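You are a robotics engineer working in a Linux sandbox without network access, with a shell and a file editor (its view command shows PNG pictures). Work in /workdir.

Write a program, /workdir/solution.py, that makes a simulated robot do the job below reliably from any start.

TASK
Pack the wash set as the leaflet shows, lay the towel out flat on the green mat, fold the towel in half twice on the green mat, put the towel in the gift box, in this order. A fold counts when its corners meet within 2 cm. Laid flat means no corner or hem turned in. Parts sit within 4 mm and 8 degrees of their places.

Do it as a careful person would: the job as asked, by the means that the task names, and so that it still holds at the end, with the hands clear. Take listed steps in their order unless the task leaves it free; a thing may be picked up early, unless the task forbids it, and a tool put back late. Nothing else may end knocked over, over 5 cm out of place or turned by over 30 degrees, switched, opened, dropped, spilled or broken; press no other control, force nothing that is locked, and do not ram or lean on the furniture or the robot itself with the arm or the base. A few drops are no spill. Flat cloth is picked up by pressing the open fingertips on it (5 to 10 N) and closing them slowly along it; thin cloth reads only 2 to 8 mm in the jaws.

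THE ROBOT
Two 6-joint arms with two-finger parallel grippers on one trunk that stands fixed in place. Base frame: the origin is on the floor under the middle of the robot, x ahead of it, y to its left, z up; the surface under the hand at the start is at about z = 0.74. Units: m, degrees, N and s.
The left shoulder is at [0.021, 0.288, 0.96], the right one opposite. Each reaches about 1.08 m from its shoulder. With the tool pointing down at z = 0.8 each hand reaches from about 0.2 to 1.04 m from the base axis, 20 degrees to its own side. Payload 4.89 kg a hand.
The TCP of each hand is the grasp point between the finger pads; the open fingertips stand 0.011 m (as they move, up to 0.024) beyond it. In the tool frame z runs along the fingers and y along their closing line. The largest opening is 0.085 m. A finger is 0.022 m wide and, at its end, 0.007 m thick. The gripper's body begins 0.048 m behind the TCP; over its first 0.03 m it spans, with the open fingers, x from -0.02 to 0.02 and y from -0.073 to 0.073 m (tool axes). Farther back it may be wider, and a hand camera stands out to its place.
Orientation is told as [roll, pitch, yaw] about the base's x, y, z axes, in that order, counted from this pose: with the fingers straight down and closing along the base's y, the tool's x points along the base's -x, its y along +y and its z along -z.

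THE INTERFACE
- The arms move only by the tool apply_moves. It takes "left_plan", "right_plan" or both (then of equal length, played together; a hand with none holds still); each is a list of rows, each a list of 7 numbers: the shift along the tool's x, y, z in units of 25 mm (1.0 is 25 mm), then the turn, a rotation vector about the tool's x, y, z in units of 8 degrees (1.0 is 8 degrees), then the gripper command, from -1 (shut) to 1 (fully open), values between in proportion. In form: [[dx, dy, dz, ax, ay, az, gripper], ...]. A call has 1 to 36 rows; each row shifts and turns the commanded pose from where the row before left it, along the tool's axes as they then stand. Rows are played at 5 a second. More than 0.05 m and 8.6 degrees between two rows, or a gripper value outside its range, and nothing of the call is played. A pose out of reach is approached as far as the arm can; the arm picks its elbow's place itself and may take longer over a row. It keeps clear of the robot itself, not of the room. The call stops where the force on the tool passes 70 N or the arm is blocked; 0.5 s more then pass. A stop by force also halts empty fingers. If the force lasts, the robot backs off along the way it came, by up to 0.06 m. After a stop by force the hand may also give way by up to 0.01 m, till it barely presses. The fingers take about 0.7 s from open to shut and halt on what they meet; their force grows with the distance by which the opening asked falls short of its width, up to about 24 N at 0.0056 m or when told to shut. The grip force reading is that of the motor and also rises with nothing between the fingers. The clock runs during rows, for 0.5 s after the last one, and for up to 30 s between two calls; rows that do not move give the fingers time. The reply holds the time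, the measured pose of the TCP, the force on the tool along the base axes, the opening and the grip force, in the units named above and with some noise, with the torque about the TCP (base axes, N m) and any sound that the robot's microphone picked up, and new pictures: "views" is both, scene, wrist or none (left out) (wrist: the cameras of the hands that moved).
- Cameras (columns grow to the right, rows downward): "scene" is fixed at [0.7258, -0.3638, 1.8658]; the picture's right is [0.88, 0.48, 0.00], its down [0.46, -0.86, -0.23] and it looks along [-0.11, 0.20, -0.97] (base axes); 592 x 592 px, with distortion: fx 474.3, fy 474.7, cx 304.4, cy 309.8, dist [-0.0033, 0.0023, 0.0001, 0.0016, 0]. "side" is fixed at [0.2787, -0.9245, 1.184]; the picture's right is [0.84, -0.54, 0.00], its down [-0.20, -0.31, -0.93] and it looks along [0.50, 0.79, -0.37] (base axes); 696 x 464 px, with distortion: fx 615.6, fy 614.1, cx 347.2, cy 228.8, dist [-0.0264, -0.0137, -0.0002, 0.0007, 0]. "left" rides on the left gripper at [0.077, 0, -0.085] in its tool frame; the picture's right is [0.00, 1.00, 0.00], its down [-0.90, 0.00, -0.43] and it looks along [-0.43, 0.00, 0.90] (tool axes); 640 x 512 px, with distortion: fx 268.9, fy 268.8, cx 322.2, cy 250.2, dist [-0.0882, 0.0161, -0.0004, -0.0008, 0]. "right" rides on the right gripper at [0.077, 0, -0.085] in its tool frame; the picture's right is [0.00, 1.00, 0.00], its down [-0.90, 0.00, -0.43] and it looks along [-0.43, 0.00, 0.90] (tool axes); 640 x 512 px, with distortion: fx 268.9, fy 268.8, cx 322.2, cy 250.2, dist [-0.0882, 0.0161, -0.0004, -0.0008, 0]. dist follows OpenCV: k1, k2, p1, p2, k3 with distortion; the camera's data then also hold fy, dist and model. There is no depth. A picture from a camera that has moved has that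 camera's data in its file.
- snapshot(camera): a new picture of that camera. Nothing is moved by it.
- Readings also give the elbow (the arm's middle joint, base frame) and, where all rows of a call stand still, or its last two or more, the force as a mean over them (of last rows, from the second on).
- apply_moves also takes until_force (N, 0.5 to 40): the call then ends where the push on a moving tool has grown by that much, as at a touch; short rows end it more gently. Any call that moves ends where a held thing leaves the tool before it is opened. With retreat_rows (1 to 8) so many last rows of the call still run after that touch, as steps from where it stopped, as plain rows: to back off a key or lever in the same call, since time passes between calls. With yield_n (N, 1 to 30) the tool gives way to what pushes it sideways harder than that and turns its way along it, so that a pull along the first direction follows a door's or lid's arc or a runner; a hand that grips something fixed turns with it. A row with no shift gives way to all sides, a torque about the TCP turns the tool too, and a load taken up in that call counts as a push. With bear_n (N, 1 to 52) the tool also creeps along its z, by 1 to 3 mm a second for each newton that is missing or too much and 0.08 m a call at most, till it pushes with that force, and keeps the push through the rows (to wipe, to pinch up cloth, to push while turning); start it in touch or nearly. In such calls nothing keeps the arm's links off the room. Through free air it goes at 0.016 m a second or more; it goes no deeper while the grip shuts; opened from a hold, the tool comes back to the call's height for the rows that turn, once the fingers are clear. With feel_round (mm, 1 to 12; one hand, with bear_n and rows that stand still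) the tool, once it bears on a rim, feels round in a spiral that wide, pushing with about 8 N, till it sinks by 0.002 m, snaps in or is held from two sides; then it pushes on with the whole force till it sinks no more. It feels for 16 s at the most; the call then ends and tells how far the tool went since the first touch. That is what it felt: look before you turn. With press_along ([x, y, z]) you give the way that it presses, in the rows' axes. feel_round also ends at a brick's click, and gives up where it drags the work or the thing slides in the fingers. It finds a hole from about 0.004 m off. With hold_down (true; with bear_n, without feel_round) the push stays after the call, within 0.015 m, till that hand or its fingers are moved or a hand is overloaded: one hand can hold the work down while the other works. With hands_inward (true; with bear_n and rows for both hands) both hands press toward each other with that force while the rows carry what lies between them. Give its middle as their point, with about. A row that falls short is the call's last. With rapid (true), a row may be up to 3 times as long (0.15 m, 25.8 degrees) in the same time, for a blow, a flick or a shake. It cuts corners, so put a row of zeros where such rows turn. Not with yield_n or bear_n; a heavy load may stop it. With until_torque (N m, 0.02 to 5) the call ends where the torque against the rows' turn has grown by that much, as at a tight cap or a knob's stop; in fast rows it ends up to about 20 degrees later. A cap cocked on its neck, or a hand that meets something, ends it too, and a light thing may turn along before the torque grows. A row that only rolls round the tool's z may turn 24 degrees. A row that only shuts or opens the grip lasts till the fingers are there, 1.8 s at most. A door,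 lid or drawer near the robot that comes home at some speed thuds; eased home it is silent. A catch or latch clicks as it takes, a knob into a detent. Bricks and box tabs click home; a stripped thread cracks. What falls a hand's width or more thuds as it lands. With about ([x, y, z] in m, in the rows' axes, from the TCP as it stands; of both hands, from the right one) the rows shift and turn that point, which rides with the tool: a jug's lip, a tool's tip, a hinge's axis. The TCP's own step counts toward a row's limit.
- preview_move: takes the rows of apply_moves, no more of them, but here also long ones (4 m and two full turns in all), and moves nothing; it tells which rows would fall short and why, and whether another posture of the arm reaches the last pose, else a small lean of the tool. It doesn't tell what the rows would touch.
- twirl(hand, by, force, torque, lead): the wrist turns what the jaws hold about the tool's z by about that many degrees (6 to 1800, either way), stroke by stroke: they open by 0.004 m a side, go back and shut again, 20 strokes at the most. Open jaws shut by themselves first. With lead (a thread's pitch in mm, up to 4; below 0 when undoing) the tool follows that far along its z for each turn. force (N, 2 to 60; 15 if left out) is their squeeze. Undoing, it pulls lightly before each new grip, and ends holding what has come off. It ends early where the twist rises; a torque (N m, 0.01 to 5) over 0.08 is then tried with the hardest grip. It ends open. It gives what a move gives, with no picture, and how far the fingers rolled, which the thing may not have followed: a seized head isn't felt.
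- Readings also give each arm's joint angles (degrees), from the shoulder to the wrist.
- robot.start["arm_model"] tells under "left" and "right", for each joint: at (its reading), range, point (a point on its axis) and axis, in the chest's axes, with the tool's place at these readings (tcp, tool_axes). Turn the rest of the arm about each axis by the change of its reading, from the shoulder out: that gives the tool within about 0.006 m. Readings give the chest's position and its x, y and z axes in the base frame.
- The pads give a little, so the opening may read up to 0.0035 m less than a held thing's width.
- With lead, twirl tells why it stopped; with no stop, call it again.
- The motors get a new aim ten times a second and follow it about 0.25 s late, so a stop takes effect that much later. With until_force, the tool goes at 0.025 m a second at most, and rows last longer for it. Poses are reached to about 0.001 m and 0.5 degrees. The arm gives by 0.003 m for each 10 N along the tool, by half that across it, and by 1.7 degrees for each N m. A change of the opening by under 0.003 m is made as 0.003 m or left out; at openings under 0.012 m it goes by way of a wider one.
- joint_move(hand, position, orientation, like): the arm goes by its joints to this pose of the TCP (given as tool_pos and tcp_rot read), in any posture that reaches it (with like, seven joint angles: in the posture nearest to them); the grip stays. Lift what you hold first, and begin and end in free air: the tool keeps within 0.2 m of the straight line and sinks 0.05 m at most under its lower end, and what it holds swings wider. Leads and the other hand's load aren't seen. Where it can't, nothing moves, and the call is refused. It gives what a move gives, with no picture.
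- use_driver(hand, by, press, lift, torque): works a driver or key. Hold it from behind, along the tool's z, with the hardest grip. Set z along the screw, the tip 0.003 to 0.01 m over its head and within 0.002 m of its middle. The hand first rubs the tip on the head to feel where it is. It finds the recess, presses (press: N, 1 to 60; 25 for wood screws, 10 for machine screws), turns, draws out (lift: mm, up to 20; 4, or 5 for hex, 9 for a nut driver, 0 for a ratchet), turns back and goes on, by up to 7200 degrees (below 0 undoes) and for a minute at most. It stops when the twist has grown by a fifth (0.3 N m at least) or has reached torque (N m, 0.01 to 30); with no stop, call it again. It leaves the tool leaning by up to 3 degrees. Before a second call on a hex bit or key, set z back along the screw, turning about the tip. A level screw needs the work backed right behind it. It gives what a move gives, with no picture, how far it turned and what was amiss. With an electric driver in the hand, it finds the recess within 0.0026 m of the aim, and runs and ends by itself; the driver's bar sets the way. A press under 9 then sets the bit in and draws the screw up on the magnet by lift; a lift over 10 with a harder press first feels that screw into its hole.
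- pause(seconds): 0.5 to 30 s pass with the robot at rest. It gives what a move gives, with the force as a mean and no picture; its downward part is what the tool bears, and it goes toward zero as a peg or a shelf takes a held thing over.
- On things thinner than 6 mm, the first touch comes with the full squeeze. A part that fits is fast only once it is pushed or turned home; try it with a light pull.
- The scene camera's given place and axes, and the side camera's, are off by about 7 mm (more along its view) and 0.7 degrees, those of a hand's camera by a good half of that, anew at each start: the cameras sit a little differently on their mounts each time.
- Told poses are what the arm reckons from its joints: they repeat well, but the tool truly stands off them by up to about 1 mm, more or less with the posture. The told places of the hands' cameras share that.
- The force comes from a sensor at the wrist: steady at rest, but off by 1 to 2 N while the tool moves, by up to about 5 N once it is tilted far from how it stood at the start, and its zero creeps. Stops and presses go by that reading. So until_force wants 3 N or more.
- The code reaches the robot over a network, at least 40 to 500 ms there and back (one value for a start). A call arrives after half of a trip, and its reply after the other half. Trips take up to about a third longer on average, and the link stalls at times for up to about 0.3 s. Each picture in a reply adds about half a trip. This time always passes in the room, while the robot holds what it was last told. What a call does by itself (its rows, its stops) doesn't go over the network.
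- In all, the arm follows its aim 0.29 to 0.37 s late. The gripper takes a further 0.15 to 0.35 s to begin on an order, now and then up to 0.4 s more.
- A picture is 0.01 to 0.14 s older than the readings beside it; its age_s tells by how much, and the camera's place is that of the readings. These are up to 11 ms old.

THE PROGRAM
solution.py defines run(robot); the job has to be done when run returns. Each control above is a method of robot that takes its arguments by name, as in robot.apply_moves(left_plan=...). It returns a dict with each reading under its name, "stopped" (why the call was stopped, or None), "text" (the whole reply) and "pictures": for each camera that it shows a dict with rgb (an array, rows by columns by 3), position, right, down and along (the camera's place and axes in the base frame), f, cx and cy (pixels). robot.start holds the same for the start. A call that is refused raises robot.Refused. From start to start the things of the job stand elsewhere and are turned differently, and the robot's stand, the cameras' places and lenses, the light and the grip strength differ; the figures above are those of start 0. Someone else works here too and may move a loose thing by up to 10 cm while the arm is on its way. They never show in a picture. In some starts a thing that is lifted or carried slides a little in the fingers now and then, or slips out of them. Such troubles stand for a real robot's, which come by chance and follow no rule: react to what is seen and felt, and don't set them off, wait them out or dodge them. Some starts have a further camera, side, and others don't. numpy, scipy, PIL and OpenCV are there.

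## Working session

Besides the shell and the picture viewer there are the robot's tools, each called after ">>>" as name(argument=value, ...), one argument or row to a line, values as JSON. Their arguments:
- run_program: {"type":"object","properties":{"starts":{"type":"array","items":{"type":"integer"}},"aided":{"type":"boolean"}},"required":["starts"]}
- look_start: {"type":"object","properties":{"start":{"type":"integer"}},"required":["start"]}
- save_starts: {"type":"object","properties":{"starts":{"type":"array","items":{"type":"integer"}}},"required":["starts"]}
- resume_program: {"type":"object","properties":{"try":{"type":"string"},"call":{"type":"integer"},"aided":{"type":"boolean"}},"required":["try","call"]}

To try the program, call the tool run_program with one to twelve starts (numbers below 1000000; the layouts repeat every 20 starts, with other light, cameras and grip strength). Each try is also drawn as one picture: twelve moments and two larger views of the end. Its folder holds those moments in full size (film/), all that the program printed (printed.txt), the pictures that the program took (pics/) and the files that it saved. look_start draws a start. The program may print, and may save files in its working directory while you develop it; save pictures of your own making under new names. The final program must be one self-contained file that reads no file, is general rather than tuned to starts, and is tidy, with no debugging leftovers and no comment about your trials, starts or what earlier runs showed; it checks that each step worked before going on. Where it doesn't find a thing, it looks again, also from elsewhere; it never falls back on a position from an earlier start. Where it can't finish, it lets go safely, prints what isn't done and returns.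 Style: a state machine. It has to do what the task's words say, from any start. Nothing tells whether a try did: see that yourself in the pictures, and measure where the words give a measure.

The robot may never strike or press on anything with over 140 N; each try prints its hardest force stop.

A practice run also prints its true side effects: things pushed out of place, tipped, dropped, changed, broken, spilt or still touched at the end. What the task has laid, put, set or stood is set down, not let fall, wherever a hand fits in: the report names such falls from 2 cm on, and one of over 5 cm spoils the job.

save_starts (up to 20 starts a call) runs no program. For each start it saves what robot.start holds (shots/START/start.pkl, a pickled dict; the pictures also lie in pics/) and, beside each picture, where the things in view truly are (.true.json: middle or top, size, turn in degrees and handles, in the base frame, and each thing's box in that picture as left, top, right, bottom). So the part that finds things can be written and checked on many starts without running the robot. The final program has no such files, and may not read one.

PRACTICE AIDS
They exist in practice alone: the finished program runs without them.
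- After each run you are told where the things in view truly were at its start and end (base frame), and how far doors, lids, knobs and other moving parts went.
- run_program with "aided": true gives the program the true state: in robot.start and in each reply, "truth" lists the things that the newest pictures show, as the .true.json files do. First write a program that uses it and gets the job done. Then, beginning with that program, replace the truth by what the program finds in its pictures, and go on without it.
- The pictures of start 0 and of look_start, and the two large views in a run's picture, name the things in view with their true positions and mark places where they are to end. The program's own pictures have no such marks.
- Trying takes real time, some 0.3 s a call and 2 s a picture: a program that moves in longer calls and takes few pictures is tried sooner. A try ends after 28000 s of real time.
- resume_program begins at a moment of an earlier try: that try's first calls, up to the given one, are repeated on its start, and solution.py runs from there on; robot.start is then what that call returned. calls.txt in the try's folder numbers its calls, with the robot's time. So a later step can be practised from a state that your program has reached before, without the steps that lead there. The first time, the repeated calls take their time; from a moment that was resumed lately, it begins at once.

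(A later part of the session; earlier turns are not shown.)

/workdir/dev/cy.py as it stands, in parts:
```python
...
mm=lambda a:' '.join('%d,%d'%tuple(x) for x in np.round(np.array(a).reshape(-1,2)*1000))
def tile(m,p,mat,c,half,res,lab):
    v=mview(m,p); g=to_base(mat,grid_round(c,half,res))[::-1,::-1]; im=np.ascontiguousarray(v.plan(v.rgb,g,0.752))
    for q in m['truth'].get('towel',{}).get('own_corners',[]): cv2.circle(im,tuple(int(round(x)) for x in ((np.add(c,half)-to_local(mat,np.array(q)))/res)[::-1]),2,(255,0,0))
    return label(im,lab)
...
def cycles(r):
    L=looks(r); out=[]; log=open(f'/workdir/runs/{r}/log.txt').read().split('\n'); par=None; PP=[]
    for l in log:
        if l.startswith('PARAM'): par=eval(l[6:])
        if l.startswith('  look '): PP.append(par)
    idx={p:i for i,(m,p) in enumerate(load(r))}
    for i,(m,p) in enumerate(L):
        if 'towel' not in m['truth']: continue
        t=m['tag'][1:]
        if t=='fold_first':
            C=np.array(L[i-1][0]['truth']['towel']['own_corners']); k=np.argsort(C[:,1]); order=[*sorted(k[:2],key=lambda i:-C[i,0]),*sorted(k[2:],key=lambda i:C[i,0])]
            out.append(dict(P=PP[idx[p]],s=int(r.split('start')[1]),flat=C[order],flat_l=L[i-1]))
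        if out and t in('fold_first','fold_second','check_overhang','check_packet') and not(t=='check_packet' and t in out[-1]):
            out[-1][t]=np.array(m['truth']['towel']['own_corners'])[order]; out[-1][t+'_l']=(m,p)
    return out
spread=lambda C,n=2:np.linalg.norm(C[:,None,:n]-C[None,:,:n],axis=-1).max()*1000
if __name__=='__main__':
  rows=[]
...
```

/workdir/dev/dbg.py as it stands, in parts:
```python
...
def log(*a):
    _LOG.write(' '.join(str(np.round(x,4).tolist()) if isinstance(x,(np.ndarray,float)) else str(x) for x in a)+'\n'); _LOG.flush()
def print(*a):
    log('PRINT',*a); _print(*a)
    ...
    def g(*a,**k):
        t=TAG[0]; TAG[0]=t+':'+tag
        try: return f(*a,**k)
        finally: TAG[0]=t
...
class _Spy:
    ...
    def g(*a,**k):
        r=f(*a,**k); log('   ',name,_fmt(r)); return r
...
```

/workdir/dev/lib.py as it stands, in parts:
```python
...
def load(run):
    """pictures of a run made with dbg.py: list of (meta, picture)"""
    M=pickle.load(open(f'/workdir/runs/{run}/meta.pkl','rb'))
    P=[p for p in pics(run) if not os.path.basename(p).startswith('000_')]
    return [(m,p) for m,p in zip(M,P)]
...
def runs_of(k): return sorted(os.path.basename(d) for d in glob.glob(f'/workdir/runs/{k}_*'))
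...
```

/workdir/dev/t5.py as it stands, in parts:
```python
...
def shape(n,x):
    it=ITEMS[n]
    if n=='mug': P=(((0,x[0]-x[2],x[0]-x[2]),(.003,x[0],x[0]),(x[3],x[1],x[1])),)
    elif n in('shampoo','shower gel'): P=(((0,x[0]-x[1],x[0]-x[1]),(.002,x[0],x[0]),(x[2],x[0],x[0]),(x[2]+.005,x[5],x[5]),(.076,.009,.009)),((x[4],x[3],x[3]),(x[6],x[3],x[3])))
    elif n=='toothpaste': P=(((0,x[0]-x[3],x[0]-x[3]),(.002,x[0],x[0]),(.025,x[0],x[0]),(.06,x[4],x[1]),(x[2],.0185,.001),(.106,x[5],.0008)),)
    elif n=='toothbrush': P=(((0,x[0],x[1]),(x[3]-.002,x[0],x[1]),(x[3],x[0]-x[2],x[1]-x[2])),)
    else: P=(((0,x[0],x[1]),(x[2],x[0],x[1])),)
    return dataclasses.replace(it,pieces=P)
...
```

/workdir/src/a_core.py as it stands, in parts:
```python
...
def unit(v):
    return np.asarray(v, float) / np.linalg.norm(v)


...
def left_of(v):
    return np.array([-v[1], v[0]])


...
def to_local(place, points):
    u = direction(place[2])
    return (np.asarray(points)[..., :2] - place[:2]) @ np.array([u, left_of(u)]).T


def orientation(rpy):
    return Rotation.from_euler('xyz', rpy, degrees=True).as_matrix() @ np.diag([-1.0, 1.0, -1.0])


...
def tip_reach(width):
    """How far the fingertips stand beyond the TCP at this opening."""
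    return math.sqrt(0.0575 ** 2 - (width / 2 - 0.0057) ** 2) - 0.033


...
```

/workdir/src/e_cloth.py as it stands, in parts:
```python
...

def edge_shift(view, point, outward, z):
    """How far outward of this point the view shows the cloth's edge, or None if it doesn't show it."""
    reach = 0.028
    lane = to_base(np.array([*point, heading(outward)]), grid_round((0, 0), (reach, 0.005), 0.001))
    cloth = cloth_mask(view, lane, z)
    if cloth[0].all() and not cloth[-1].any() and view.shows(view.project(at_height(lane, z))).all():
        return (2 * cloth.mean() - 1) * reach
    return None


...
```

>>> run_program(
  starts=[92,93,94,95,96,97,98,99,100,102,103,104],
  aided=true,
)

```text
start 92: the program ran to its end; ended at 1434 s after 471 calls; force stops 0; side effects: none; picture: runs/026_start92/film.png
truly, at the start (base frame, m): tooth mug middle [0.515, -0.485, 0.785], turned 53.0 degrees; shampoo bottle middle [0.541, -0.285, 0.786], turned 13.0 degrees; shower gel bottle middle [0.53, -0.218, 0.786], turned -157.0 degrees; toothpaste tube middle [0.645, -0.541, 0.793], turned -22.0 degrees; travel toothbrush middle [0.561, -0.347, 0.797], turned -106.0 degrees; guest soap middle [0.539, -0.415, 0.773], turned 179.0 degrees; floss pack middle [0.51, -0.347, 0.769], turned -149.0 degrees; towel middle [0.652, 0.308, 0.758], its own corners [[0.646, 0.398, 0.744], [0.705, 0.29, 0.742], [0.589, 0.168, 0.745], [0.57, 0.365, 0.744]], 37% lying open; green mat top [0.67, 0.055, 0.742], turned -90.0 degrees; gift box top [0.725, -0.268, 0.744], turned -90.0 degrees; gift box middle [0.725, -0.33, 0.76], turned -90.0 degrees; leaflet middle [1.009, -0.246, 0.873], turned -104.0 degrees
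truly, at the end (base frame, m): tooth mug middle [0.515, -0.485, 0.785], turned 53.0 degrees; shampoo bottle middle [0.541, -0.285, 0.786], turned 13.0 degrees; shower gel bottle middle [0.53, -0.218, 0.786], turned -157.0 degrees; toothpaste tube middle [0.645, -0.541, 0.793], turned -22.0 degrees; travel toothbrush middle [0.561, -0.347, 0.797], turned -106.0 degrees; guest soap middle [0.539, -0.415, 0.773], turned 179.0 degrees; floss pack middle [0.51, -0.347, 0.769], turned -149.0 degrees; towel middle [0.722, -0.265, 0.757], its own corners [[0.65, -0.335, 0.748], [0.646, -0.331, 0.755], [0.648, -0.336, 0.76], [0.66, -0.336, 0.767]], 26% lying open; green mat top [0.67, 0.055, 0.742], turned -90.0 degrees; gift box top [0.725, -0.268, 0.744], turned -90.0 degrees
drag*7 spread*15 fold_first*5 draw_near*5 check_fold*9 unfold*5 fold_second*4 slide_out*3 check_overhang*3 take_packet*3 lay_packet*3 check_packet*3

start 93: the program ran to its end; ended at 2026 s after 648 calls; force stops 0; side effects: none; picture: runs/026_start93/film.png
truly, at the start (base frame, m): tooth mug middle [0.645, -0.449, 0.785], turned 163.0 degrees; shampoo bottle middle [0.639, -0.366, 0.786], turned 60.0 degrees; shower gel bottle middle [0.657, -0.193, 0.786], turned 41.0 degrees; toothpaste tube middle [0.593, -0.114, 0.793], turned -73.0 degrees; travel toothbrush middle [0.686, -0.305, 0.797], turned -102.0 degrees; guest soap middle [0.591, -0.187, 0.773], turned -156.0 degrees; floss pack middle [0.597, -0.279, 0.769], turned 142.0 degrees; towel middle [0.709, 0.383, 0.757], its own corners [[0.68, 0.471, 0.745], [0.767, 0.373, 0.743], [0.686, 0.24, 0.745], [0.612, 0.422, 0.744]], 38% lying open; green mat top [0.77, 0.105, 0.742], turned -90.0 degrees; gift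 box top [0.825, -0.218, 0.744], turned -90.0 degrees; gift box middle [0.825, -0.28, 0.76], turned -90.0 degrees
truly, at the end (base frame, m): tooth mug middle [0.645, -0.449, 0.785], turned 163.0 degrees; shampoo bottle middle [0.639, -0.366, 0.786], turned 60.0 degrees; shower gel bottle middle [0.657, -0.193, 0.786], turned 41.0 degrees; toothpaste tube middle [0.593, -0.114, 0.793], turned -73.0 degrees; travel toothbrush middle [0.686, -0.305, 0.797], turned -102.0 degrees; guest soap middle [0.591, -0.187, 0.773], turned -156.0 degrees; floss pack middle [0.597, -0.279, 0.769], turned 142.0 degrees; towel middle [0.823, -0.213, 0.757], its own corners [[0.752, -0.284, 0.747], [0.762, -0.289, 0.765], [0.748, -0.279, 0.763], [0.746, -0.275, 0.752]], 25% lying open; green mat top [0.77, 0.105, 0.742], turned -90.0 degrees; gift box top [0.825, -0.218, 0.744], turned -90.0 degrees
drag*18 spread*20 fold_first*6 draw_near*6 check_fold*12 fold_second*6 unfold*9 slide_out*3 check_overhang*3 take_packet*3 lay_packet*3 check_packet*3

start 94: the program ran to its end; ended at 2493 s after 769 calls; force stops 0; side effects: none; picture: runs/026_start94/film.png
truly, at the start (base frame, m): tooth mug middle [0.695, -0.58, 0.785], turned 9.0 degrees; shampoo bottle middle [0.675, -0.471, 0.786], turned 70.0 degrees; shower gel bottle middle [0.656, -0.202, 0.786], turned -176.0 degrees; toothpaste tube middle [0.711, -0.295, 0.793], turned 126.0 degrees; travel toothbrush middle [0.735, -0.412, 0.797], turned -74.0 degrees; guest soap middle [0.688, -0.361, 0.773], turned 112.0 degrees; floss pack middle [0.66, -0.262, 0.769], turned -84.0 degrees; towel middle [0.852, 0.293, 0.758], its own corners [[0.854, 0.384, 0.744], [0.904, 0.27, 0.743], [0.782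, 0.161, 0.745], [0.776, 0.355, 0.743]], 38% lying open; green mat top [0.82, 0.005, 0.742], turned -90.0 degrees; gift box top [0.875, -0.318, 0.744], turned -90.0 degrees; gift box middle [0.875, -0.38, 0.76], turned -90.0 degrees
truly, at the end (base frame, m): tooth mug middle [0.695, -0.58, 0.785], turned 9.0 degrees; shampoo bottle middle [0.675, -0.471, 0.786], turned 70.0 degrees; shower gel bottle middle [0.656, -0.202, 0.786], turned -176.0 degrees; toothpaste tube middle [0.712, -0.296, 0.793], turned 124.0 degrees; travel toothbrush middle [0.735, -0.412, 0.797], turned -74.0 degrees; guest soap middle [0.688, -0.361, 0.773], turned 112.0 degrees; floss pack middle [0.66, -0.262, 0.769], turned -84.0 degrees; towel middle [0.872, -0.315, 0.756], its own corners [[0.8, -0.384, 0.759], [0.794, -0.375, 0.756], [0.8, -0.386, 0.747], [0.811, -0.389, 0.764]], 26% lying open; green mat top [0.82, 0.005, 0.742], turned -90.0 degrees; gift box top [0.875, -0.318, 0.744], turned -90.0 degrees
drag*23 spread*29 fold_first*6 draw_near*6 check_fold*12 fold_second*6 unfold*11 slide_out*3 check_overhang*3 take_packet*3 lay_packet*3 check_packet*3

start 95: the program ran to its end; ended at 1654 s after 567 calls; force stops 0; side effects: none; picture: runs/026_start95/film.png
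truly, at the start (base frame, m): tooth mug middle [0.767, -0.582, 0.785], turned -18.0 degrees; shampoo bottle middle [0.766, -0.21, 0.786], turned -46.0 degrees; shower gel bottle middle [0.693, -0.42, 0.786], turned 70.0 degrees; toothpaste tube middle [0.703, -0.264, 0.793], turned -3.0 degrees; travel toothbrush middle [0.76, -0.379, 0.797], turned -88.0 degrees; guest soap middle [0.757, -0.309, 0.773], turned -76.0 degrees; floss pack middle [0.704, -0.185, 0.769], turned -93.0 degrees; towel middle [0.805, 0.359, 0.758], its own corners [[0.779, 0.446, 0.745], [0.858, 0.348, 0.742], [0.777, 0.223, 0.745], [0.713, 0.405, 0.743]], 36% lying open; green mat top [0.87, 0.055, 0.742], turned -90.0 degrees; gift box top [0.925, -0.268, 0.744], turned -90.0 degrees
truly, at the end (base frame, m): tooth mug middle [0.767, -0.582, 0.785], turned -18.0 degrees; shampoo bottle middle [0.766, -0.21, 0.786], turned -46.0 degrees; shower gel bottle middle [0.693, -0.42, 0.786], turned 70.0 degrees; toothpaste tube middle [0.703, -0.264, 0.793], turned -3.0 degrees; travel toothbrush middle [0.76, -0.379, 0.797], turned -88.0 degrees; guest soap middle [0.757, -0.309, 0.773], turned -76.0 degrees; floss pack middle [0.704, -0.185, 0.769], turned -93.0 degrees; towel middle [0.921, -0.263, 0.756], its own corners [[0.845, -0.323, 0.765], [0.859, -0.338, 0.767], [0.846, -0.333, 0.75], [0.841, -0.319, 0.756]], 27% lying open; green mat top [0.87, 0.055, 0.742], turned -90.0 degrees; gift box top [0.925, -0.268, 0.744], turned -90.0 degrees
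drag*14 spread*19 fold_first*6 draw_near*6 check_fold*9 unfold*7 fold_second*3 slide_out*2 check_overhang*2 take_packet*2 lay_packet*2 check_packet*2

start 96: the program ran to its end; ended at 1037 s after 376 calls; force stops 0; side effects: none; picture: runs/026_start96/film.png
truly, at the start (base frame, m): tooth mug middle [0.55, -0.498, 0.785], turned 36.0 degrees; shampoo bottle middle [0.576, -0.127, 0.786], turned -149.0 degrees; shower gel bottle middle [0.547, -0.401, 0.786], turned 29.0 degrees; toothpaste tube middle [0.545, -0.267, 0.793], turned 180.0 degrees; travel toothbrush middle [0.485, -0.279, 0.797], turned -78.0 degrees; guest soap middle [0.511, -0.139, 0.773], turned 179.0 degrees; floss pack middle [0.537, -0.203, 0.769], turned 75.0 degrees; towel middle [0.685, 0.378, 0.758], its own corners [[0.651, 0.461, 0.745], [0.74, 0.37, 0.742], [0.677, 0.244, 0.745], [0.591, 0.413, 0.743]], 36% lying open; green mat top [0.67, 0.105, 0.742], turned -90.0 degrees; gift box top [0.725, -0.218, 0.744], turned -90.0 degrees; gift box middle [0.725, -0.28, 0.76], turned -90.0 degrees; leaflet middle [1.003, -0.257, 0.873], turned -103.0 degrees
truly, at the end (base frame, m): tooth mug middle [0.55, -0.498, 0.785], turned 36.0 degrees; shampoo bottle middle [0.576, -0.127, 0.786], turned -149.0 degrees; shower gel bottle middle [0.547, -0.401, 0.786], turned 29.0 degrees; toothpaste tube middle [0.545, -0.267, 0.793], turned 180.0 degrees; travel toothbrush middle [0.485, -0.279, 0.797], turned -78.0 degrees; guest soap middle [0.511, -0.139, 0.773], turned 179.0 degrees; floss pack middle [0.537, -0.203, 0.769], turned 75.0 degrees; towel middle [0.724, -0.22, 0.757], its own corners [[0.653, -0.288, 0.769], [0.659, -0.285, 0.747], [0.654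, -0.285, 0.752], [0.639, -0.283, 0.756]], 26% lying open; green mat top [0.67, 0.105, 0.742], turned -90.0 degrees; gift box top [0.725, -0.218, 0.744], turned -90.0 degrees
drag*6 spread*9 fold_first*4 draw_near*4 check_fold*8 fold_second*4 slide_out*3 check_overhang*3 take_packet*3 lay_packet*3 check_packet*3 unfold*4

start 97: the program ran to its end; ended at 760 s after 269 calls; force stops 0; side effects: none; picture: runs/026_start97/film.png
truly, at the start (base frame, m): tooth mug middle [0.711, -0.363, 0.785], turned -103.0 degrees; shampoo bottle middle [0.606, -0.044, 0.786], turned 89.0 degrees; shower gel bottle middle [0.65, -0.266, 0.786], turned -64.0 degrees; toothpaste tube middle [0.708, -0.048, 0.793], turned -15.0 degrees; travel toothbrush middle [0.729, -0.119, 0.797], turned -94.0 degrees; guest soap middle [0.645, -0.14, 0.773], turned -131.0 degrees; floss pack middle [0.712, -0.174, 0.769], turned -56.0 degrees; towel middle [0.831, 0.468, 0.757], its own corners [[0.787, 0.55, 0.745], [0.888, 0.472, 0.742], [0.821, 0.318, 0.745], [0.72, 0.495, 0.744]], 39% lying open; green mat top [0.82, 0.205, 0.742], turned -90.0 degrees; gift box top [0.875, -0.118, 0.744], turned -90.0 degrees; gift box middle [0.875, -0.18, 0.76], turned -90.0 degrees
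truly, at the end (base frame, m): tooth mug middle [0.711, -0.363, 0.785], turned -103.0 degrees; shampoo bottle middle [0.606, -0.044, 0.786], turned 89.0 degrees; shower gel bottle middle [0.65, -0.266, 0.786], turned -64.0 degrees; toothpaste tube middle [0.708, -0.048, 0.793], turned -15.0 degrees; travel toothbrush middle [0.675, -0.1, 0.748], turned -98.0 degrees; guest soap middle [0.644, -0.141, 0.773], turned -131.0 degrees; floss pack middle [0.712, -0.174, 0.769], turned -56.0 degrees; towel middle [0.873, -0.116, 0.757], its own corners [[0.807, -0.187, 0.747], [0.811, -0.19, 0.769], [0.802, -0.189, 0.765], [0.795, -0.179, 0.751]], 26% lying open; green mat top [0.82, 0.205, 0.742], turned -90.0 degrees; gift box top [0.875, -0.118, 0.744], turned -90.0 degrees
drag*3 spread*7 fold_first*3 draw_near*3 check_fold*6 fold_second*3 slide_out*2 check_overhang*2 take_packet*2 lay_packet*2 check_packet*2 unfold*2

start 98: the program ran to its end; ended at 564 s after 220 calls; force stops 0; side effects: none; picture: runs/026_start98/film.png
truly, at the start (base frame, m): tooth mug middle [0.679, -0.554, 0.785], turned -123.0 degrees; shampoo bottle middle [0.559, -0.169, 0.786], turned -160.0 degrees; shower gel bottle middle [0.602, -0.432, 0.786], turned -50.0 degrees; toothpaste tube middle [0.619, -0.139, 0.793], turned 121.0 degrees; travel toothbrush middle [0.624, -0.329, 0.797], turned -77.0 degrees; guest soap middle [0.574, -0.351, 0.773], turned -49.0 degrees; floss pack middle [0.604, -0.268, 0.769], turned 64.0 degrees; towel middle [0.742, 0.356, 0.758], its own corners [[0.747, 0.446, 0.744], [0.793, 0.331, 0.743], [0.664, 0.226, 0.745], [0.668, 0.423, 0.744]], 38% lying open; green mat top [0.72, 0.105, 0.742], turned -90.0 degrees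; gift box top [0.775, -0.218, 0.744], turned -90.0 degrees; gift box middle [0.775, -0.28, 0.76], turned -90.0 degrees
truly, at the end (base frame, m): tooth mug middle [0.679, -0.554, 0.785], turned -123.0 degrees; shampoo bottle middle [0.559, -0.169, 0.786], turned -160.0 degrees; shower gel bottle middle [0.602, -0.432, 0.786], turned -50.0 degrees; toothpaste tube middle [0.619, -0.139, 0.793], turned 121.0 degrees; travel toothbrush middle [0.624, -0.329, 0.797], turned -77.0 degrees; guest soap middle [0.574, -0.351, 0.773], turned -49.0 degrees; floss pack middle [0.604, -0.268, 0.769], turned 64.0 degrees; towel middle [0.772, -0.218, 0.756], its own corners [[0.692, -0.279, 0.756], [0.701, -0.287, 0.75], [0.708, -0.286, 0.766], [0.694, -0.286, 0.759]], 27% lying open; green mat top [0.72, 0.105, 0.742], turned -90.0 degrees; gift box top [0.775, -0.218, 0.744], turned -90.0 degrees
drag*3 spread*6 fold_first*2 draw_near*2 check_fold*4 fold_second*2 slide_out*2 check_overhang*2 take_packet*2 lay_packet*2 check_packet*2

start 99: the program ran to its end; ended at 2226 s after 707 calls; force stops 0; side effects: none; picture: runs/026_start99/film.png
truly, at the start (base frame, m): tooth mug middle [0.656, -0.285, 0.785], turned 76.0 degrees; shampoo bottle middle [0.653, -0.154, 0.786], turned -167.0 degrees; shower gel bottle middle [0.727, -0.462, 0.786], turned 48.0 degrees; toothpaste tube middle [0.727, -0.265, 0.793], turned -98.0 degrees; travel toothbrush middle [0.738, -0.343, 0.797], turned -85.0 degrees; guest soap middle [0.709, -0.4, 0.773], turned 11.0 degrees; floss pack middle [0.715, -0.152, 0.769], turned 22.0 degrees; towel middle [0.875, 0.393, 0.76], its own corners [[0.894, 0.478, 0.744], [0.908, 0.36, 0.742], [0.8, 0.292,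 0.745], [0.818, 0.477, 0.743]], 34% lying open; green mat top [0.82, 0.105, 0.742], turned -90.0 degrees; gift box top [0.875, -0.218, 0.744], turned -90.0 degrees
truly, at the end (base frame, m): tooth mug middle [0.656, -0.285, 0.785], turned 76.0 degrees; shampoo bottle middle [0.653, -0.154, 0.786], turned -167.0 degrees; shower gel bottle middle [0.727, -0.462, 0.786], turned 48.0 degrees; toothpaste tube middle [0.727, -0.265, 0.793], turned -98.0 degrees; travel toothbrush middle [0.738, -0.343, 0.797], turned -85.0 degrees; guest soap middle [0.709, -0.4, 0.773], turned 11.0 degrees; floss pack middle [0.715, -0.152, 0.769], turned 22.0 degrees; towel middle [0.875, -0.22, 0.757], its own corners [[0.797, -0.289, 0.754], [0.797, -0.278, 0.764], [0.812, -0.29, 0.768], [0.799, -0.285, 0.747]], 26% lying open; green mat top [0.82, 0.105, 0.742], turned -90.0 degrees; gift box top [0.875, -0.218, 0.744], turned -90.0 degrees
drag*21 spread*26 fold_first*6 draw_near*6 check_fold*11 unfold*9 fold_second*5 slide_out*2 check_overhang*2 take_packet*2 lay_packet*2 check_packet*2

start 100: the program ran to its end; ended at 1760 s after 597 calls; force stops 0; side effects: none; picture: runs/026_start100/film.png
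truly, at the start (base frame, m): tooth mug middle [0.62, -0.503, 0.785], turned -72.0 degrees; shampoo bottle middle [0.649, -0.416, 0.786], turned 130.0 degrees; shower gel bottle middle [0.771, -0.551, 0.786], turned -139.0 degrees; toothpaste tube middle [0.59, -0.313, 0.793], turned 129.0 degrees; travel toothbrush middle [0.639, -0.353, 0.797], turned -66.0 degrees; guest soap middle [0.636, -0.256, 0.773], turned 0.0 degrees; floss pack middle [0.585, -0.167, 0.769], turned 69.0 degrees; towel middle [0.763, 0.457, 0.759], its own corners [[0.733, 0.541, 0.745], [0.813, 0.446, 0.742], [0.751, 0.326, 0.743], [0.667, 0.498, 0.744]], 35% lying open; green mat top [0.77, 0.105, 0.742], turned -90.0 degrees; gift box top [0.825, -0.218, 0.744], turned -90.0 degrees; gift box middle [0.825, -0.28, 0.76], turned -90.0 degrees
truly, at the end (base frame, m): tooth mug middle [0.62, -0.503, 0.785], turned -72.0 degrees; shampoo bottle middle [0.649, -0.416, 0.786], turned 130.0 degrees; shower gel bottle middle [0.771, -0.551, 0.786], turned -139.0 degrees; toothpaste tube middle [0.59, -0.313, 0.793], turned 129.0 degrees; travel toothbrush middle [0.639, -0.353, 0.797], turned -66.0 degrees; guest soap middle [0.636, -0.256, 0.773], turned 0.0 degrees; floss pack middle [0.585, -0.167, 0.769], turned 69.0 degrees; towel middle [0.825, -0.211, 0.756], its own corners [[0.756, -0.286, 0.748], [0.749, -0.266, 0.755], [0.753, -0.282, 0.761], [0.764, -0.291, 0.768]], 27% lying open; green mat top [0.77, 0.105, 0.742], turned -90.0 degrees; gift box top [0.825, -0.218, 0.744], turned -90.0 degrees
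drag*12 spread*25 fold_first*6 draw_near*6 check_fold*9 fold_second*3 unfold*7 slide_out*2 check_overhang*2 take_packet*2 lay_packet*2 check_packet*2

start 102: the program ran to its end; ended at 436 s after 184 calls; force stops 0; side effects: none; picture: runs/026_start102/film.png
truly, at the start (base frame, m): tooth mug middle [0.671, -0.368, 0.785], turned 72.0 degrees; shampoo bottle middle [0.669, -0.066, 0.786], turned -80.0 degrees; shower gel bottle middle [0.66, -0.228, 0.786], turned -23.0 degrees; toothpaste tube middle [0.719, -0.14, 0.793], turned 104.0 degrees; travel toothbrush middle [0.694, -0.276, 0.797], turned -84.0 degrees; guest soap middle [0.649, -0.148, 0.773], turned -60.0 degrees; floss pack middle [0.722, -0.214, 0.769], turned -32.0 degrees; towel middle [0.803, 0.422, 0.759], its own corners [[0.814, 0.511, 0.744], [0.844, 0.391, 0.742], [0.729, 0.309, 0.745], [0.732, 0.508, 0.743]], 37% lying open; green mat top [0.82, 0.155, 0.742], turned -90.0 degrees; gift box top [0.875, -0.168, 0.744], turned -90.0 degrees; gift box middle [0.875, -0.23, 0.76], turned -90.0 degrees
truly, at the end (base frame, m): tooth mug middle [0.671, -0.368, 0.785], turned 72.0 degrees; shampoo bottle middle [0.669, -0.066, 0.786], turned -80.0 degrees; shower gel bottle middle [0.66, -0.228, 0.786], turned -23.0 degrees; toothpaste tube middle [0.719, -0.141, 0.793], turned 100.0 degrees; travel toothbrush middle [0.694, -0.276, 0.797], turned -84.0 degrees; guest soap middle [0.649, -0.148, 0.773], turned -60.0 degrees; floss pack middle [0.722, -0.214, 0.769], turned -32.0 degrees; towel middle [0.875, -0.166, 0.757], its own corners [[0.812, -0.238, 0.766], [0.803, -0.234, 0.748], [0.799, -0.234, 0.754], [0.799, -0.227, 0.759]], 26% lying open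; green mat top [0.82, 0.155, 0.742], turned -90.0 degrees; gift box top [0.875, -0.168, 0.744], turned -90.0 degrees
drag*2 spread*3 fold_first*2 draw_near*2 check_fold*4 fold_second*2 slide_out*2 check_overhang*2 take_packet*2 lay_packet*2 check_packet*2

start 103: the program ran to its end; ended at 2075 s after 673 calls; force stops 0; side effects: none; picture: runs/026_start103/film.png
truly, at the start (base frame, m): tooth mug middle [0.508, -0.223, 0.785], turned 44.0 degrees; shampoo bottle middle [0.55, -0.039, 0.786], turned -28.0 degrees; shower gel bottle middle [0.571, -0.312, 0.786], turned -108.0 degrees; toothpaste tube middle [0.513, -0.37, 0.793], turned -112.0 degrees; travel toothbrush middle [0.506, -0.127, 0.797], turned -116.0 degrees; guest soap middle [0.721, -0.423, 0.773], turned 87.0 degrees; floss pack middle [0.547, -0.119, 0.769], turned -96.0 degrees; towel middle [0.605, 0.449, 0.758], its own corners [[0.61, 0.538, 0.744], [0.655, 0.422, 0.743], [0.535, 0.32, 0.745], [0.532, 0.512, 0.743]], 37% lying open; green mat top [0.67, 0.205, 0.742], turned -90.0 degrees; gift box top [0.725, -0.118, 0.744], turned -90.0 degrees; gift box middle [0.725, -0.18, 0.76], turned -90.0 degrees; leaflet middle [1.039, -0.109, 0.873], turned -82.0 degrees
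truly, at the end (base frame, m): tooth mug middle [0.508, -0.223, 0.785], turned 44.0 degrees; shampoo bottle middle [0.55, -0.039, 0.786], turned -28.0 degrees; shower gel bottle middle [0.571, -0.312, 0.786], turned -108.0 degrees; toothpaste tube middle [0.513, -0.37, 0.793], turned -112.0 degrees; travel toothbrush middle [0.506, -0.127, 0.797], turned -116.0 degrees; guest soap middle [0.721, -0.423, 0.773], turned 87.0 degrees; floss pack middle [0.547, -0.119, 0.769], turned -96.0 degrees; towel middle [0.722, -0.117, 0.756], its own corners [[0.646, -0.179, 0.754], [0.649, -0.186, 0.748], [0.661, -0.189, 0.768], [0.643, -0.181, 0.759]], 27% lying open; green mat top [0.67, 0.205, 0.742], turned -90.0 degrees; gift box top [0.725, -0.118, 0.744], turned -90.0 degrees
drag*20 spread*22 fold_first*6 draw_near*6 check_fold*12 fold_second*6 unfold*9 slide_out*2 check_overhang*2 take_packet*2 lay_packet*2 check_packet*2

start 104: the program ran to its end; ended at 2005 s after 698 calls; force stops 0; side effects: none; picture: runs/026_start104/film.png
truly, at the start (base frame, m): tooth mug middle [0.687, -0.471, 0.785], turned -111.0 degrees; shampoo bottle middle [0.653, -0.11, 0.786], turned 24.0 degrees; shower gel bottle middle [0.645, -0.347, 0.786], turned -9.0 degrees; toothpaste tube middle [0.725, -0.211, 0.793], turned -164.0 degrees; travel toothbrush middle [0.676, -0.3, 0.797], turned -93.0 degrees; guest soap middle [0.629, -0.163, 0.773], turned -10.0 degrees; floss pack middle [0.714, -0.15, 0.769], turned 143.0 degrees; towel middle [0.801, 0.359, 0.759], its own corners [[0.825, 0.445, 0.744], [0.838, 0.321, 0.742], [0.7, 0.261, 0.745], [0.755, 0.454, 0.743]], 37% lying open; green mat top [0.82, 0.105, 0.742], turned -90.0 degrees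; gift box top [0.875, -0.218, 0.744], turned -90.0 degrees
truly, at the end (base frame, m): tooth mug middle [0.687, -0.471, 0.785], turned -111.0 degrees; shampoo bottle middle [0.653, -0.11, 0.786], turned 24.0 degrees; shower gel bottle middle [0.645, -0.347, 0.786], turned -9.0 degrees; toothpaste tube middle [0.654, -0.2, 0.749], turned -82.0 degrees; travel toothbrush middle [0.676, -0.3, 0.797], turned -93.0 degrees; guest soap middle [0.629, -0.161, 0.773], turned -13.0 degrees; floss pack middle [0.714, -0.15, 0.769], turned 143.0 degrees; towel middle [0.884, -0.209, 0.76], its own corners [[0.804, -0.246, 0.747], [0.801, -0.276, 0.747], [0.808, -0.282, 0.755], [0.836, -0.258, 0.747]], 27% lying open; green mat top [0.82, 0.105, 0.742], turned -90.0 degrees; gift box top [0.875, -0.218, 0.744], turned -90.0 degrees
drag*22 spread*26 fold_first*5 draw_near*5 check_fold*10 fold_second*5 unfold*9 slide_out*4 check_overhang*4 take_packet*4 lay_packet*4 check_packet*4
```

```bash
cd /workdir/dev; cat > cz.py <<'E'
"""fold cycles from logs with corner checks: cz.py RUN -> /tmp/cz.pkl, prints table"""
from cy import *
import re
def cyclesz(r):
    A=load(r); out=[]; c=None; lastC=None; n=0; T=None; state=None; pend=[]
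    for l in open(f'/workdir/runs/{r}/log.txt'):
        w=l.split()
        if l.startswith('  look '): n=int(w[1]); m,p=A[n-1]; T=np.array(m['truth']['towel']['own_corners']) if 'towel' in m['truth'] else None
        if l.startswith('STATE'):
            state=w[1]
            if state=='fold_first':
                k=np.argsort(T[:,1]); order=[*sorted(k[:2],key=lambda i:-T[i,0]),*sorted(k[2:],key=lambda i:T[i,0])]
                c=dict(run=r,s=int(r.split('start')[1]),order=order,flat=T[order],shift={1:[],2:[]},gap={},checks={},corner={},log={}); out.append(c); pend=[]
        if c is None: continue
        if l.startswith('  ['): c['log'].setdefault(state,[]).append(l)
        if w[0]=='edge_shift': c['shift'][1 if state=='fold_first' else 2].append((np.nan if w[1]=='None' else float(w[1])*1000,n,T[c['order']]))
        if w[0]=='CORNER': pend.append((A[int(w[1])-1],np.array(eval(l[l.index('['):l.index(']')+1])),float(w[-1])))
        if w[0]=='MEET':
            k='box' if 'packet' in w[1] else int(w[2]); c['checks'].setdefault(k,(w[3]=='True',float(w[4]),T[c['order']])); c['corner'].setdefault(k,pend); pend=[]
    return out
if __name__=='__main__':
    D=[c for k in sys.argv[1:] for r in sorted(runs_of(k),key=lambda r:int(r.split('start')[1])) for c in cyclesz(r)]
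    pickle.dump(D,open('/tmp/cz.pkl','wb'))
    for c in D:
        line=f"{c['s']:3d} sh {' '.join('%3.0f'%x[0] for x in c['shift'][1])}"
        if 1 in c['checks']: ok,e,C=c['checks'][1]; C=C[:,:2]; line+=f" L {mm(C[2]-C[3]):7} R {mm(C[1]-C[0]):7} est {e:2.0f}{'' if ok else '!'}"
        if 2 in c['checks']: ok,e,C=c['checks'][2]; line+=f" |sh {c['shift'][2][-1][0]:3.0f} F2 {mm(C[1:,:2]-C[0,:2])} ={spread(C):.0f} est {e:.0f}{'' if ok else '!'}"
        if 'box' in c['checks']: ok,e,C=c['checks']['box']; line+=f" |box {mm(to_local(np.array([0,0,-90]),C[1:]-C[0]))} ={spread(C):.0f} est {e:.0f}{'' if ok else '!'}"
        print(line)
E
python3 cz.py 026
```

```text
 92 sh -12 -17 L 4,-13   R -8,-6   est 19!
 92 sh -21 -14 L 1,-6    R 6,1     est  6 |sh -14 F2 6,2 2,-4 6,14 =18 est 20!
 92 sh -15 -11 L -5,-8   R -6,-3   est 10 |sh -13 F2 -5,-3 -5,0 2,11 =16 est 14 |box -6,-8 -6,-5 2,11 =21 est 20!
 92 sh -14  -9 L -1,-6   R -3,1    est  8 |sh -12 F2 -2,1 -1,2 3,12 =12 est 12 |box -3,-4 -1,-1 5,13 =19 est 14
 92 sh -12 -16 L 1,-8    R -6,-1   est  8 |sh -13 F2 -6,-2 -2,1 -5,10 =12 est 10 |box -4,-4 1,-2 1,10 =15 est 12
 93 sh -14 -16 L -4,-10  R -14,-1  est 14 |sh -11 F2 -14,-1 -1,9 3,17 =25 est 24!
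 93 sh nan  -9 L -6,-5   R -8,1    est 10 |sh -14 F2 -8,1 -5,3 4,15 =18 est 17 |box -8,-5 -6,-4 5,10 =20 est 19!
 93 sh nan -12 L -5,-6   R -10,-4  est 11 |sh -11 F2 -10,-5 -3,1 5,10 =21 est 21!
 93 sh -12 -13 L 0,-10   R -9,-7   est 11 |sh -14 F2 -8,-6 -9,-5 -1,12 =19 est 19!
 93 sh -14 -10 L -8,-7   R -6,-1   est 11 |sh -13 F2 -6,2 -10,-4 2,16 =23 est 23 |box -3,0 -6,-1 4,16 =20 est 19
 93 sh  -8 -10 L -5,-4   R -10,-3  est 10 |sh -14 F2 -9,-1 -5,0 5,12 =19 est 16 |box -9,-6 -5,-4 5,10 =21 est 18
 94 sh  -8 -14 L -4,-12  R -11,-5  est 15 |sh -11 F2 -12,-5 -1,2 4,10 =22 est 23!
 94 sh  -7  -6 L -11,-7  R -17,-2  est 15 |sh -15 F2 -13,0 -11,2 5,13 =22 est 20!
 94 sh nan -12 L -4,-8   R -14,-4  est 14 |sh -10 F2 -12,-4 -1,2 5,13 =24 est 26!
 94 sh -11 -12 L 6,-12   R -5,-3   est 14 |sh -11 F2 -5,-3 9,6 5,10 =17 est 17 |box -6,-9 8,0 8,8 =22 est 22!
 94 sh -15 -10 L -1,-6   R -3,-2   est  5 |sh -16 F2 -3,-2 -5,-12 -1,3 =16 est 16 |box -2,-5 -4,-10 2,5 =16 est 16
 94 sh -10 -11 L -3,-8   R -13,-4  est 12 |sh -11 F2 -13,-2 -1,5 2,14 =22 est 22 |box -11,-6 -2,0 3,11 =22 est 21
 95 sh -14 -13 L 5,-15   R -13,-4  est 17!
 95 sh -15  -5 L -3,-8   R -7,-3   est 45!
 95 sh -11 -10 L -4,-12  R -13,-5  est 36!
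 95 sh -15 -13 L 4,-15   R -11,-8  est 16 |sh -14 F2 -10,-7 -11,-6 -10,2 =13 est 12 |box -9,-10 -9,-7 -6,4 =14 est 14
 95 sh -17 -13 L -4,-8   R -4,-3   est 10 |sh -14 F2 -4,-1 -13,-6 0,11 =21 est 22!
 95 sh -11  -8 L -9,-6   R -16,-2  est 13 |sh -14 F2 -14,-2 -11,2 2,14 =23 est 10 |box -14,-5 -10,-1 5,13 =26 est 13
 96 sh -10 -16 L 0,-13   R -9,-7   est 15 |sh -16 F2 -9,-7 -2,0 -4,3 =11 est 11 |box -7,-11 0,-8 0,-1 =13 est 14
 96 sh -13  -9 L -2,-8   R -5,-1   est 10 |sh -13 F2 -6,0 -5,7 -2,13 =14 est 15 |box -4,-4 -2,5 3,13 =18 est 20!
 96 sh -18 -13 L -4,-11  R -8,-6   est 11 |sh -12 F2 -9,-5 -18,-10 -8,4 =21 est 19!
 96 sh -16 -12 L 0,-4    R -1,0    est  3 |sh -16 F2 1,0 -1,-14 0,2 =16 est 2 |box 0,-5 -2,-20 3,-6 =20 est 15
 97 sh nan -12 L -2,-9   R -4,-3   est 11 |sh -14 F2 -4,-3 -4,4 0,11 =15 est 15 |box -3,-7 -3,0 2,10 =18 est 18
 97 sh -18 -12 L -4,-6   R -4,-3   est  8 |sh -14 F2 -3,-1 -7,-3 4,15 =21 est 22!
 97 sh nan -20 L 1,-8    R -5,-5   est  9 |sh -15 F2 -5,-6 4,1 3,7 =15 est 16 |box -8,-12 2,-5 3,4 =19 est 12
 98 sh  -9 -16 L -6,-7   R -14,0   est 12 |sh -13 F2 -13,0 -5,-2 1,9 =17 est 13 |box -12,-4 -8,-4 1,7 =17 est 15
 98 sh -18 -14 L 7,-14   R -6,-6   est 15 |sh -14 F2 -6,-5 0,-5 -2,7 =13 est 2 |box -8,-9 -1,-7 -1,7 =17 est 16
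 99 sh nan -15 L 2,-16   R -25,-10 est 27!
 99 sh -20  -6 L -10,-3  R -6,1    est  5 |sh -14 F2 -6,1 -11,-5 4,14 =24 est 24!
 99 sh -11 -11 L -12,-4  R -15,-4  est 14 |sh -14 F2 -13,-3 -9,3 4,15 =25 est 24!
 99 sh  -9  -8 L -7,-8   R -10,-3  est 12 |sh -14 F2 -8,-1 -20,-7 -8,9 =21 est 21!
 99 sh -22 -11 L -7,-8   R -6,-3   est 12 |sh -12 F2 -5,-2 -12,-8 -2,7 =18 est 18 |box -4,-6 -8,-7 3,9 =19 est 20
 99 sh -16  -9 L -8,-8   R -1,-1   est 12 |sh -14 F2 0,2 -13,-1 1,15 =21 est 23 |box 4,-2 -7,-2 5,13 =19 est 20
100 sh -11 -13 L -11,-9  R -13,-5  est 16 |sh -15 F2 -14,-4 -4,2 5,8 =22 est 22!
100 sh  -9 -11 L -7,-15  R -25,-4  est 25!
100 sh -13 -14 L -11,-8  R -17,-5  est 19!
100 sh -20 -13 L 0,-12   R -10,-8  est 12 |sh -13 F2 -11,-6 -13,-8 -8,5 =15 est 15 |box -8,-8 -10,-7 -4,7 =16 est 10
100 sh  -5 -10 L -6,-10  R -19,-5  est 19!
100 sh -10 -21 L -5,-11  R -22,0   est 12 |sh -15 F2 -19,-4 -2,0 2,8 =24 est 9 |box -20,-7 -4,-3 5,8 =29 est 15
102 sh -12 -11 L -5,-7   R -8,1    est 12 |sh -14 F2 -7,1 -3,5 4,13 =16 est 12 |box -7,-3 -6,-2 4,9 =16 est 15
102 sh -14 -12 L -9,-9   R -3,-1   est 14 |sh -14 F2 0,-1 -8,0 4,9 =15 est 15 |box 0,-4 -7,-4 4,9 =17 est 18
103 sh  -9 -11 L -8,-11  R -7,-5   est 15 |sh -12 F2 -7,-5 -14,-5 -6,1 =15 est 26!
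103 sh -20  -6 L -3,-8   R -2,-2   est  8 |sh -14 F2 -2,-1 -5,-7 3,10 =19 est 20!
103 sh -14 -13 L -11,-11 R -11,-5  est 16 |sh -11 F2 -10,-4 -26,-9 -10,6 =28 est 26!
103 sh -14 -14 L -3,-10  R -13,-7  est 14 |sh -14 F2 -12,-7 -13,-3 -9,6 =14 est 14 |box -9,-11 -9,-6 -5,2 =14 est 13
103 sh  -9 -10 L -7,-11  R -10,-3  est 13 |sh -13 F2 -10,-1 -9,-3 1,13 =19 est 19!
103 sh -10 -16 L -1,-10  R -8,0    est  8 |sh -17 F2 -7,0 -8,-9 -3,8 =18 est 18 |box -7,-3 -5,-6 3,12 =20 est 19
104 sh -10 -11 L -6,-3   R -12,-5  est 12 |sh  -7 F2 -12,-4 -4,2 4,11 =22 est 23!
104 sh nan -18 L 8,-10   R -8,-6   est 13 |sh  -9 F2 -7,-6 -8,-5 -13,9 =16 est 15 |box -5,-7 0,-1 -3,12 =19 est 20!
104 sh nan -18 L 2,-11   R -3,-4   est 11 |sh -10 F2 -3,-4 0,-3 0,9 =13 est 2 |box -3,-5 -1,-3 2,11 =17 est 14
104 sh -20 -10 L -7,-8   R -5,-3   est  6 |sh -14 F2 -5,-2 -14,-9 -2,3 =17 est 17 |box 0,-1 -10,-8 2,9 =21 est 21!
104 sh nan -14 L -1,-7   R -3,-3   est  7 |sh -18 F2 -2,-4 -7,-22 -5,-5 =23 est 2 |box -12,-32 18,-35 24,-28 =39 est 8
```

```bash
cd /workdir/dev; cat > t69.py <<'E'
from cy import *
import re
np.set_printoptions(suppress=True,linewidth=170,precision=2)
D=pickle.load(open('/tmp/cz.pkl','rb'))
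def parse(l):
    o={}
    for h,p,r,F,gap,gf in re.findall(r'([lr]) p=(\[.*?\]) r=(\[.*?\]) F=(\[.*?\]) gap=(\S+) gf=(\S+)',l):
        R=orientation(eval(r)); o['left' if h=='l' else 'right']=dict(tip=np.array(eval(p))+R[:,2]*tip_reach(float(gap)),R=R,gap=float(gap),F=eval(F))
    return o
def reg(name,X,y,names):
    ok=np.isfinite(X).all(1)&np.isfinite(y); X,y=X[ok],y[ok]; A=np.c_[np.ones(len(y)),X-X.mean(0)]; b=np.linalg.lstsq(A,y,rcond=None)[0]; res=y-A@b; s=np.sqrt(res@res/(len(y)-A.shape[1]))
    se=s*np.sqrt(np.diag(np.linalg.inv(A.T@A)))
    print(name,'n',len(y),'mean %.1f sd %.1f -> %.1f'%(y.mean(),y.std(),s),' '.join(f'{n}({m:.1f}±{d:.1f}): {x:.2f}±{e:.2f}' for n,m,d,x,e in zip(names,X.mean(0),X.std(0),b[1:],se[1:])))
R={'left':[],'right':[]}; F2=[]
for c in D:
    if 1 not in c['checks'] or len(c['shift'][1])!=2: continue
    L=[l for l in c['log']['fold_first'] if l.startswith('  [convey')]; g=parse(L[0]); C=c['checks'][1][2]; F=c['flat']
    out=-left_of(unit((C[3]-C[0])[:2])); o0=-left_of(unit((F[3]-F[0])[:2]))
    for j,(h,t,b) in enumerate((('left',2,3),('right',1,0))):
        T=c['shift'][1][j][2]; d=(C[t]-C[b])[:2]*1000
        R[h].append([c['shift'][1][j][0],g[h]['gap']*1000-4.8,(T[b]-F[b])[:2]@o0*1000,np.degrees(np.arccos(-g[h]['R'][2,2])),(T[t][:2]-g[h]['tip'][:2])@o0*1000,(T[t][2]-g[h]['tip'][2])*1000,F[t,2]*1000-742,d@out,d@left_of(out)])
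    if 2 in c['checks']:
        L=[l for l in c['log']['fold_second'] if l.startswith('  [convey')]; g=parse(L[0])['left']; K=c['checks'][2][2]; T=c['shift'][2][-1][2]
        o=-left_of(out); off=((K[2]+K[3]-K[0]-K[1])[:2]/2*1000); sh=(K[2]-K[3])[:2]*1000
        F2.append([c['shift'][2][-1][0],g['gap']*1000,((T[0]+T[1]-C[0]-C[1])[:2]/2)@o*1000,R['left'][-1][-2],R['left'][-1][-1],R['right'][-1][-2],R['right'][-1][-1],off@out,off@left_of(out),sh@out,sh@left_of(out)])
for h in R:
    X=np.array(R[h]); reg(h,X[:,:2],X[:,-2],['shift','gap']); reg(h,X[:,[2,1]],X[:,0],['true shift','gap']); reg(h,X[:,[0,1,3,4,5,6]],X[:,-2],['shift','gap','lean','cx','cz','z0']); reg(h+' y',X[:,[0,1,3,-2]],X[:,-1],['shift','gap','lean','dx'])
X=np.array(F2); N='shift gap true dLx dLy dRx dRy'.split()
for n,j in(('offx',7),('offy',8),('shx',9),('shy',10)): k=[0,1,3,4,5,6]; reg(n,X[:,k],X[:,j],[N[i] for i in k])
reg('shift',X[:,[2]],X[:,0],['true'])
E
python3 t69.py
```

```text
left n 48 mean -4.2 sd 4.5 -> 4.5 shift(-13.2±4.0): -0.24±0.16 gap(0.1±0.8): -0.75±0.77
left n 48 mean -13.2 sd 4.0 -> 4.1 true shift(-14.6±2.9): -0.05±0.21 gap(0.1±0.8): -0.17±0.72
left n 48 mean -4.2 sd 4.5 -> 4.4 shift(-13.2±4.0): -0.28±0.17 gap(0.1±0.8): -1.12±0.84 lean(0.4±0.2): 7.03±3.87 cx(-0.9±0.6): 0.14±1.28 cz(5.5±4.0): -0.21±0.22 z0(4.4±2.5): 0.38±0.32
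left y n 48 mean -8.9 sd 3.1 -> 2.7 shift(-13.2±4.0): -0.20±0.10 gap(0.1±0.8): -0.20±0.50 lean(0.4±0.2): 4.04±2.46 dx(-4.2±4.5): -0.37±0.09
right n 57 mean -9.2 sd 5.9 -> 6.0 shift(-12.2±3.3): 0.21±0.24 gap(0.2±1.2): 0.07±0.66
right n 57 mean -12.2 sd 3.3 -> 3.3 true shift(-14.7±4.1): -0.20±0.11 gap(0.2±1.2): -0.48±0.36
right n 57 mean -9.2 sd 5.9 -> 6.0 shift(-12.2±3.3): 0.43±0.27 gap(0.2±1.2): 0.34±0.75 lean(0.8±1.4): 1.35±0.70 cx(-0.8±0.8): 1.88±1.37 cz(7.8±7.3): -0.27±0.18 z0(5.4±2.7): 0.48±0.41
right y n 57 mean -3.2 sd 2.5 -> 2.1 shift(-12.2±3.3): 0.08±0.09 gap(0.2±1.2): -0.87±0.23 lean(0.8±1.4): -0.28±0.20 dx(-9.2±5.9): 0.15±0.05
offx n 49 mean 0.4 sd 5.3 -> 4.6 shift(-13.3±2.0): 0.32±0.35 gap(7.9±1.3): 0.21±0.53 dLx(-3.8±4.5): 0.49±0.19 dLy(-8.4±2.7): 0.44±0.32 dRx(-8.1±5.0): -0.62±0.16 dRy(-2.9±2.4): 0.80±0.34
offy n 49 mean 4.8 sd 4.5 -> 3.7 shift(-13.3±2.0): 0.90±0.28 gap(7.9±1.3): 0.91±0.42 dLx(-3.8±4.5): 0.09±0.15 dLy(-8.4±2.7): -0.01±0.25 dRx(-8.1±5.0): -0.34±0.12 dRy(-2.9±2.4): 0.45±0.27
shx n 49 mean -6.7 sd 5.2 -> 2.4 shift(-13.3±2.0): -0.04±0.18 gap(7.9±1.3): 0.52±0.28 dLx(-3.8±4.5): 1.13±0.10 dLy(-8.4±2.7): -0.08±0.17 dRx(-8.1±5.0): -0.20±0.08 dRy(-2.9±2.4): 0.24±0.18
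shy n 49 mean -11.8 sd 4.2 -> 3.8 shift(-13.3±2.0): 0.18±0.29 gap(7.9±1.3): 0.73±0.44 dLx(-3.8±4.5): 0.17±0.15 dLy(-8.4±2.7): -0.38±0.26 dRx(-8.1±5.0): -0.31±0.13 dRy(-2.9±2.4): 0.09±0.28
shift n 49 mean -13.3 sd 2.0 -> 1.0 true(-14.5±2.6): 0.68±0.05
```

```bash
cd /workdir/dev; sed -i "s/enumerate((('left',2,3),('right',1,0)))/enumerate((('right',1,0),('left',2,3)))/" t69.py; python3 t69.py
```

```text
left n 57 mean -3.6 sd 4.6 -> 4.1 shift(-12.2±3.3): -0.67±0.17 gap(0.1±0.8): -1.00±0.67
left n 57 mean -12.2 sd 3.3 -> 1.1 true shift(-15.0±3.1): 1.02±0.05 gap(0.1±0.8): 0.15±0.19
left n 57 mean -3.6 sd 4.6 -> 4.0 shift(-12.2±3.3): -0.69±0.16 gap(0.1±0.8): -1.34±0.69 lean(0.4±0.2): 5.85±3.15 cx(-1.0±0.6): -0.07±1.05 cz(5.4±3.9): -0.15±0.18 z0(4.5±2.5): 0.48±0.27
left y n 57 mean -8.9 sd 3.1 -> 2.7 shift(-12.2±3.3): 0.24±0.13 gap(0.1±0.8): 0.21±0.47 lean(0.4±0.2): 2.47±2.22 dx(-3.6±4.6): -0.24±0.09
right n 48 mean -9.2 sd 5.7 -> 4.6 shift(-13.2±4.0): -0.90±0.17 gap(0.4±1.2): -0.46±0.55
right n 48 mean -13.2 sd 4.0 -> 1.4 true shift(-15.1±4.1): 0.92±0.05 gap(0.4±1.2): -0.20±0.17
right n 48 mean -9.2 sd 5.7 -> 4.5 shift(-13.2±4.0): -1.02±0.17 gap(0.4±1.2): -0.43±0.60 lean(0.6±0.7): -0.89±1.08 cx(-0.8±0.8): 0.12±1.09 cz(6.9±6.3): -0.25±0.17 z0(5.1±2.7): 0.78±0.34
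right y n 48 mean -3.0 sd 2.4 -> 2.0 shift(-13.2±4.0): 0.03±0.10 gap(0.4±1.2): -1.01±0.25 lean(0.6±0.7): -0.24±0.46 dx(-9.2±5.7): 0.13±0.07
offx n 49 mean 0.4 sd 5.3 -> 4.6 shift(-13.3±2.0): 0.32±0.35 gap(7.9±1.3): 0.21±0.53 dLx(-3.8±4.5): 0.49±0.19 dLy(-8.4±2.7): 0.44±0.32 dRx(-8.1±5.0): -0.62±0.16 dRy(-2.9±2.4): 0.80±0.34
offy n 49 mean 4.8 sd 4.5 -> 3.7 shift(-13.3±2.0): 0.90±0.28 gap(7.9±1.3): 0.91±0.42 dLx(-3.8±4.5): 0.09±0.15 dLy(-8.4±2.7): -0.01±0.25 dRx(-8.1±5.0): -0.34±0.12 dRy(-2.9±2.4): 0.45±0.27
shx n 49 mean -6.7 sd 5.2 -> 2.4 shift(-13.3±2.0): -0.04±0.18 gap(7.9±1.3): 0.52±0.28 dLx(-3.8±4.5): 1.13±0.10 dLy(-8.4±2.7): -0.08±0.17 dRx(-8.1±5.0): -0.20±0.08 dRy(-2.9±2.4): 0.24±0.18
shy n 49 mean -11.8 sd 4.2 -> 3.8 shift(-13.3±2.0): 0.18±0.29 gap(7.9±1.3): 0.73±0.44 dLx(-3.8±4.5): 0.17±0.15 dLy(-8.4±2.7): -0.38±0.26 dRx(-8.1±5.0): -0.31±0.13 dRy(-2.9±2.4): 0.09±0.28
shift n 49 mean -13.3 sd 2.0 -> 1.0 true(-14.5±2.6): 0.68±0.05
```

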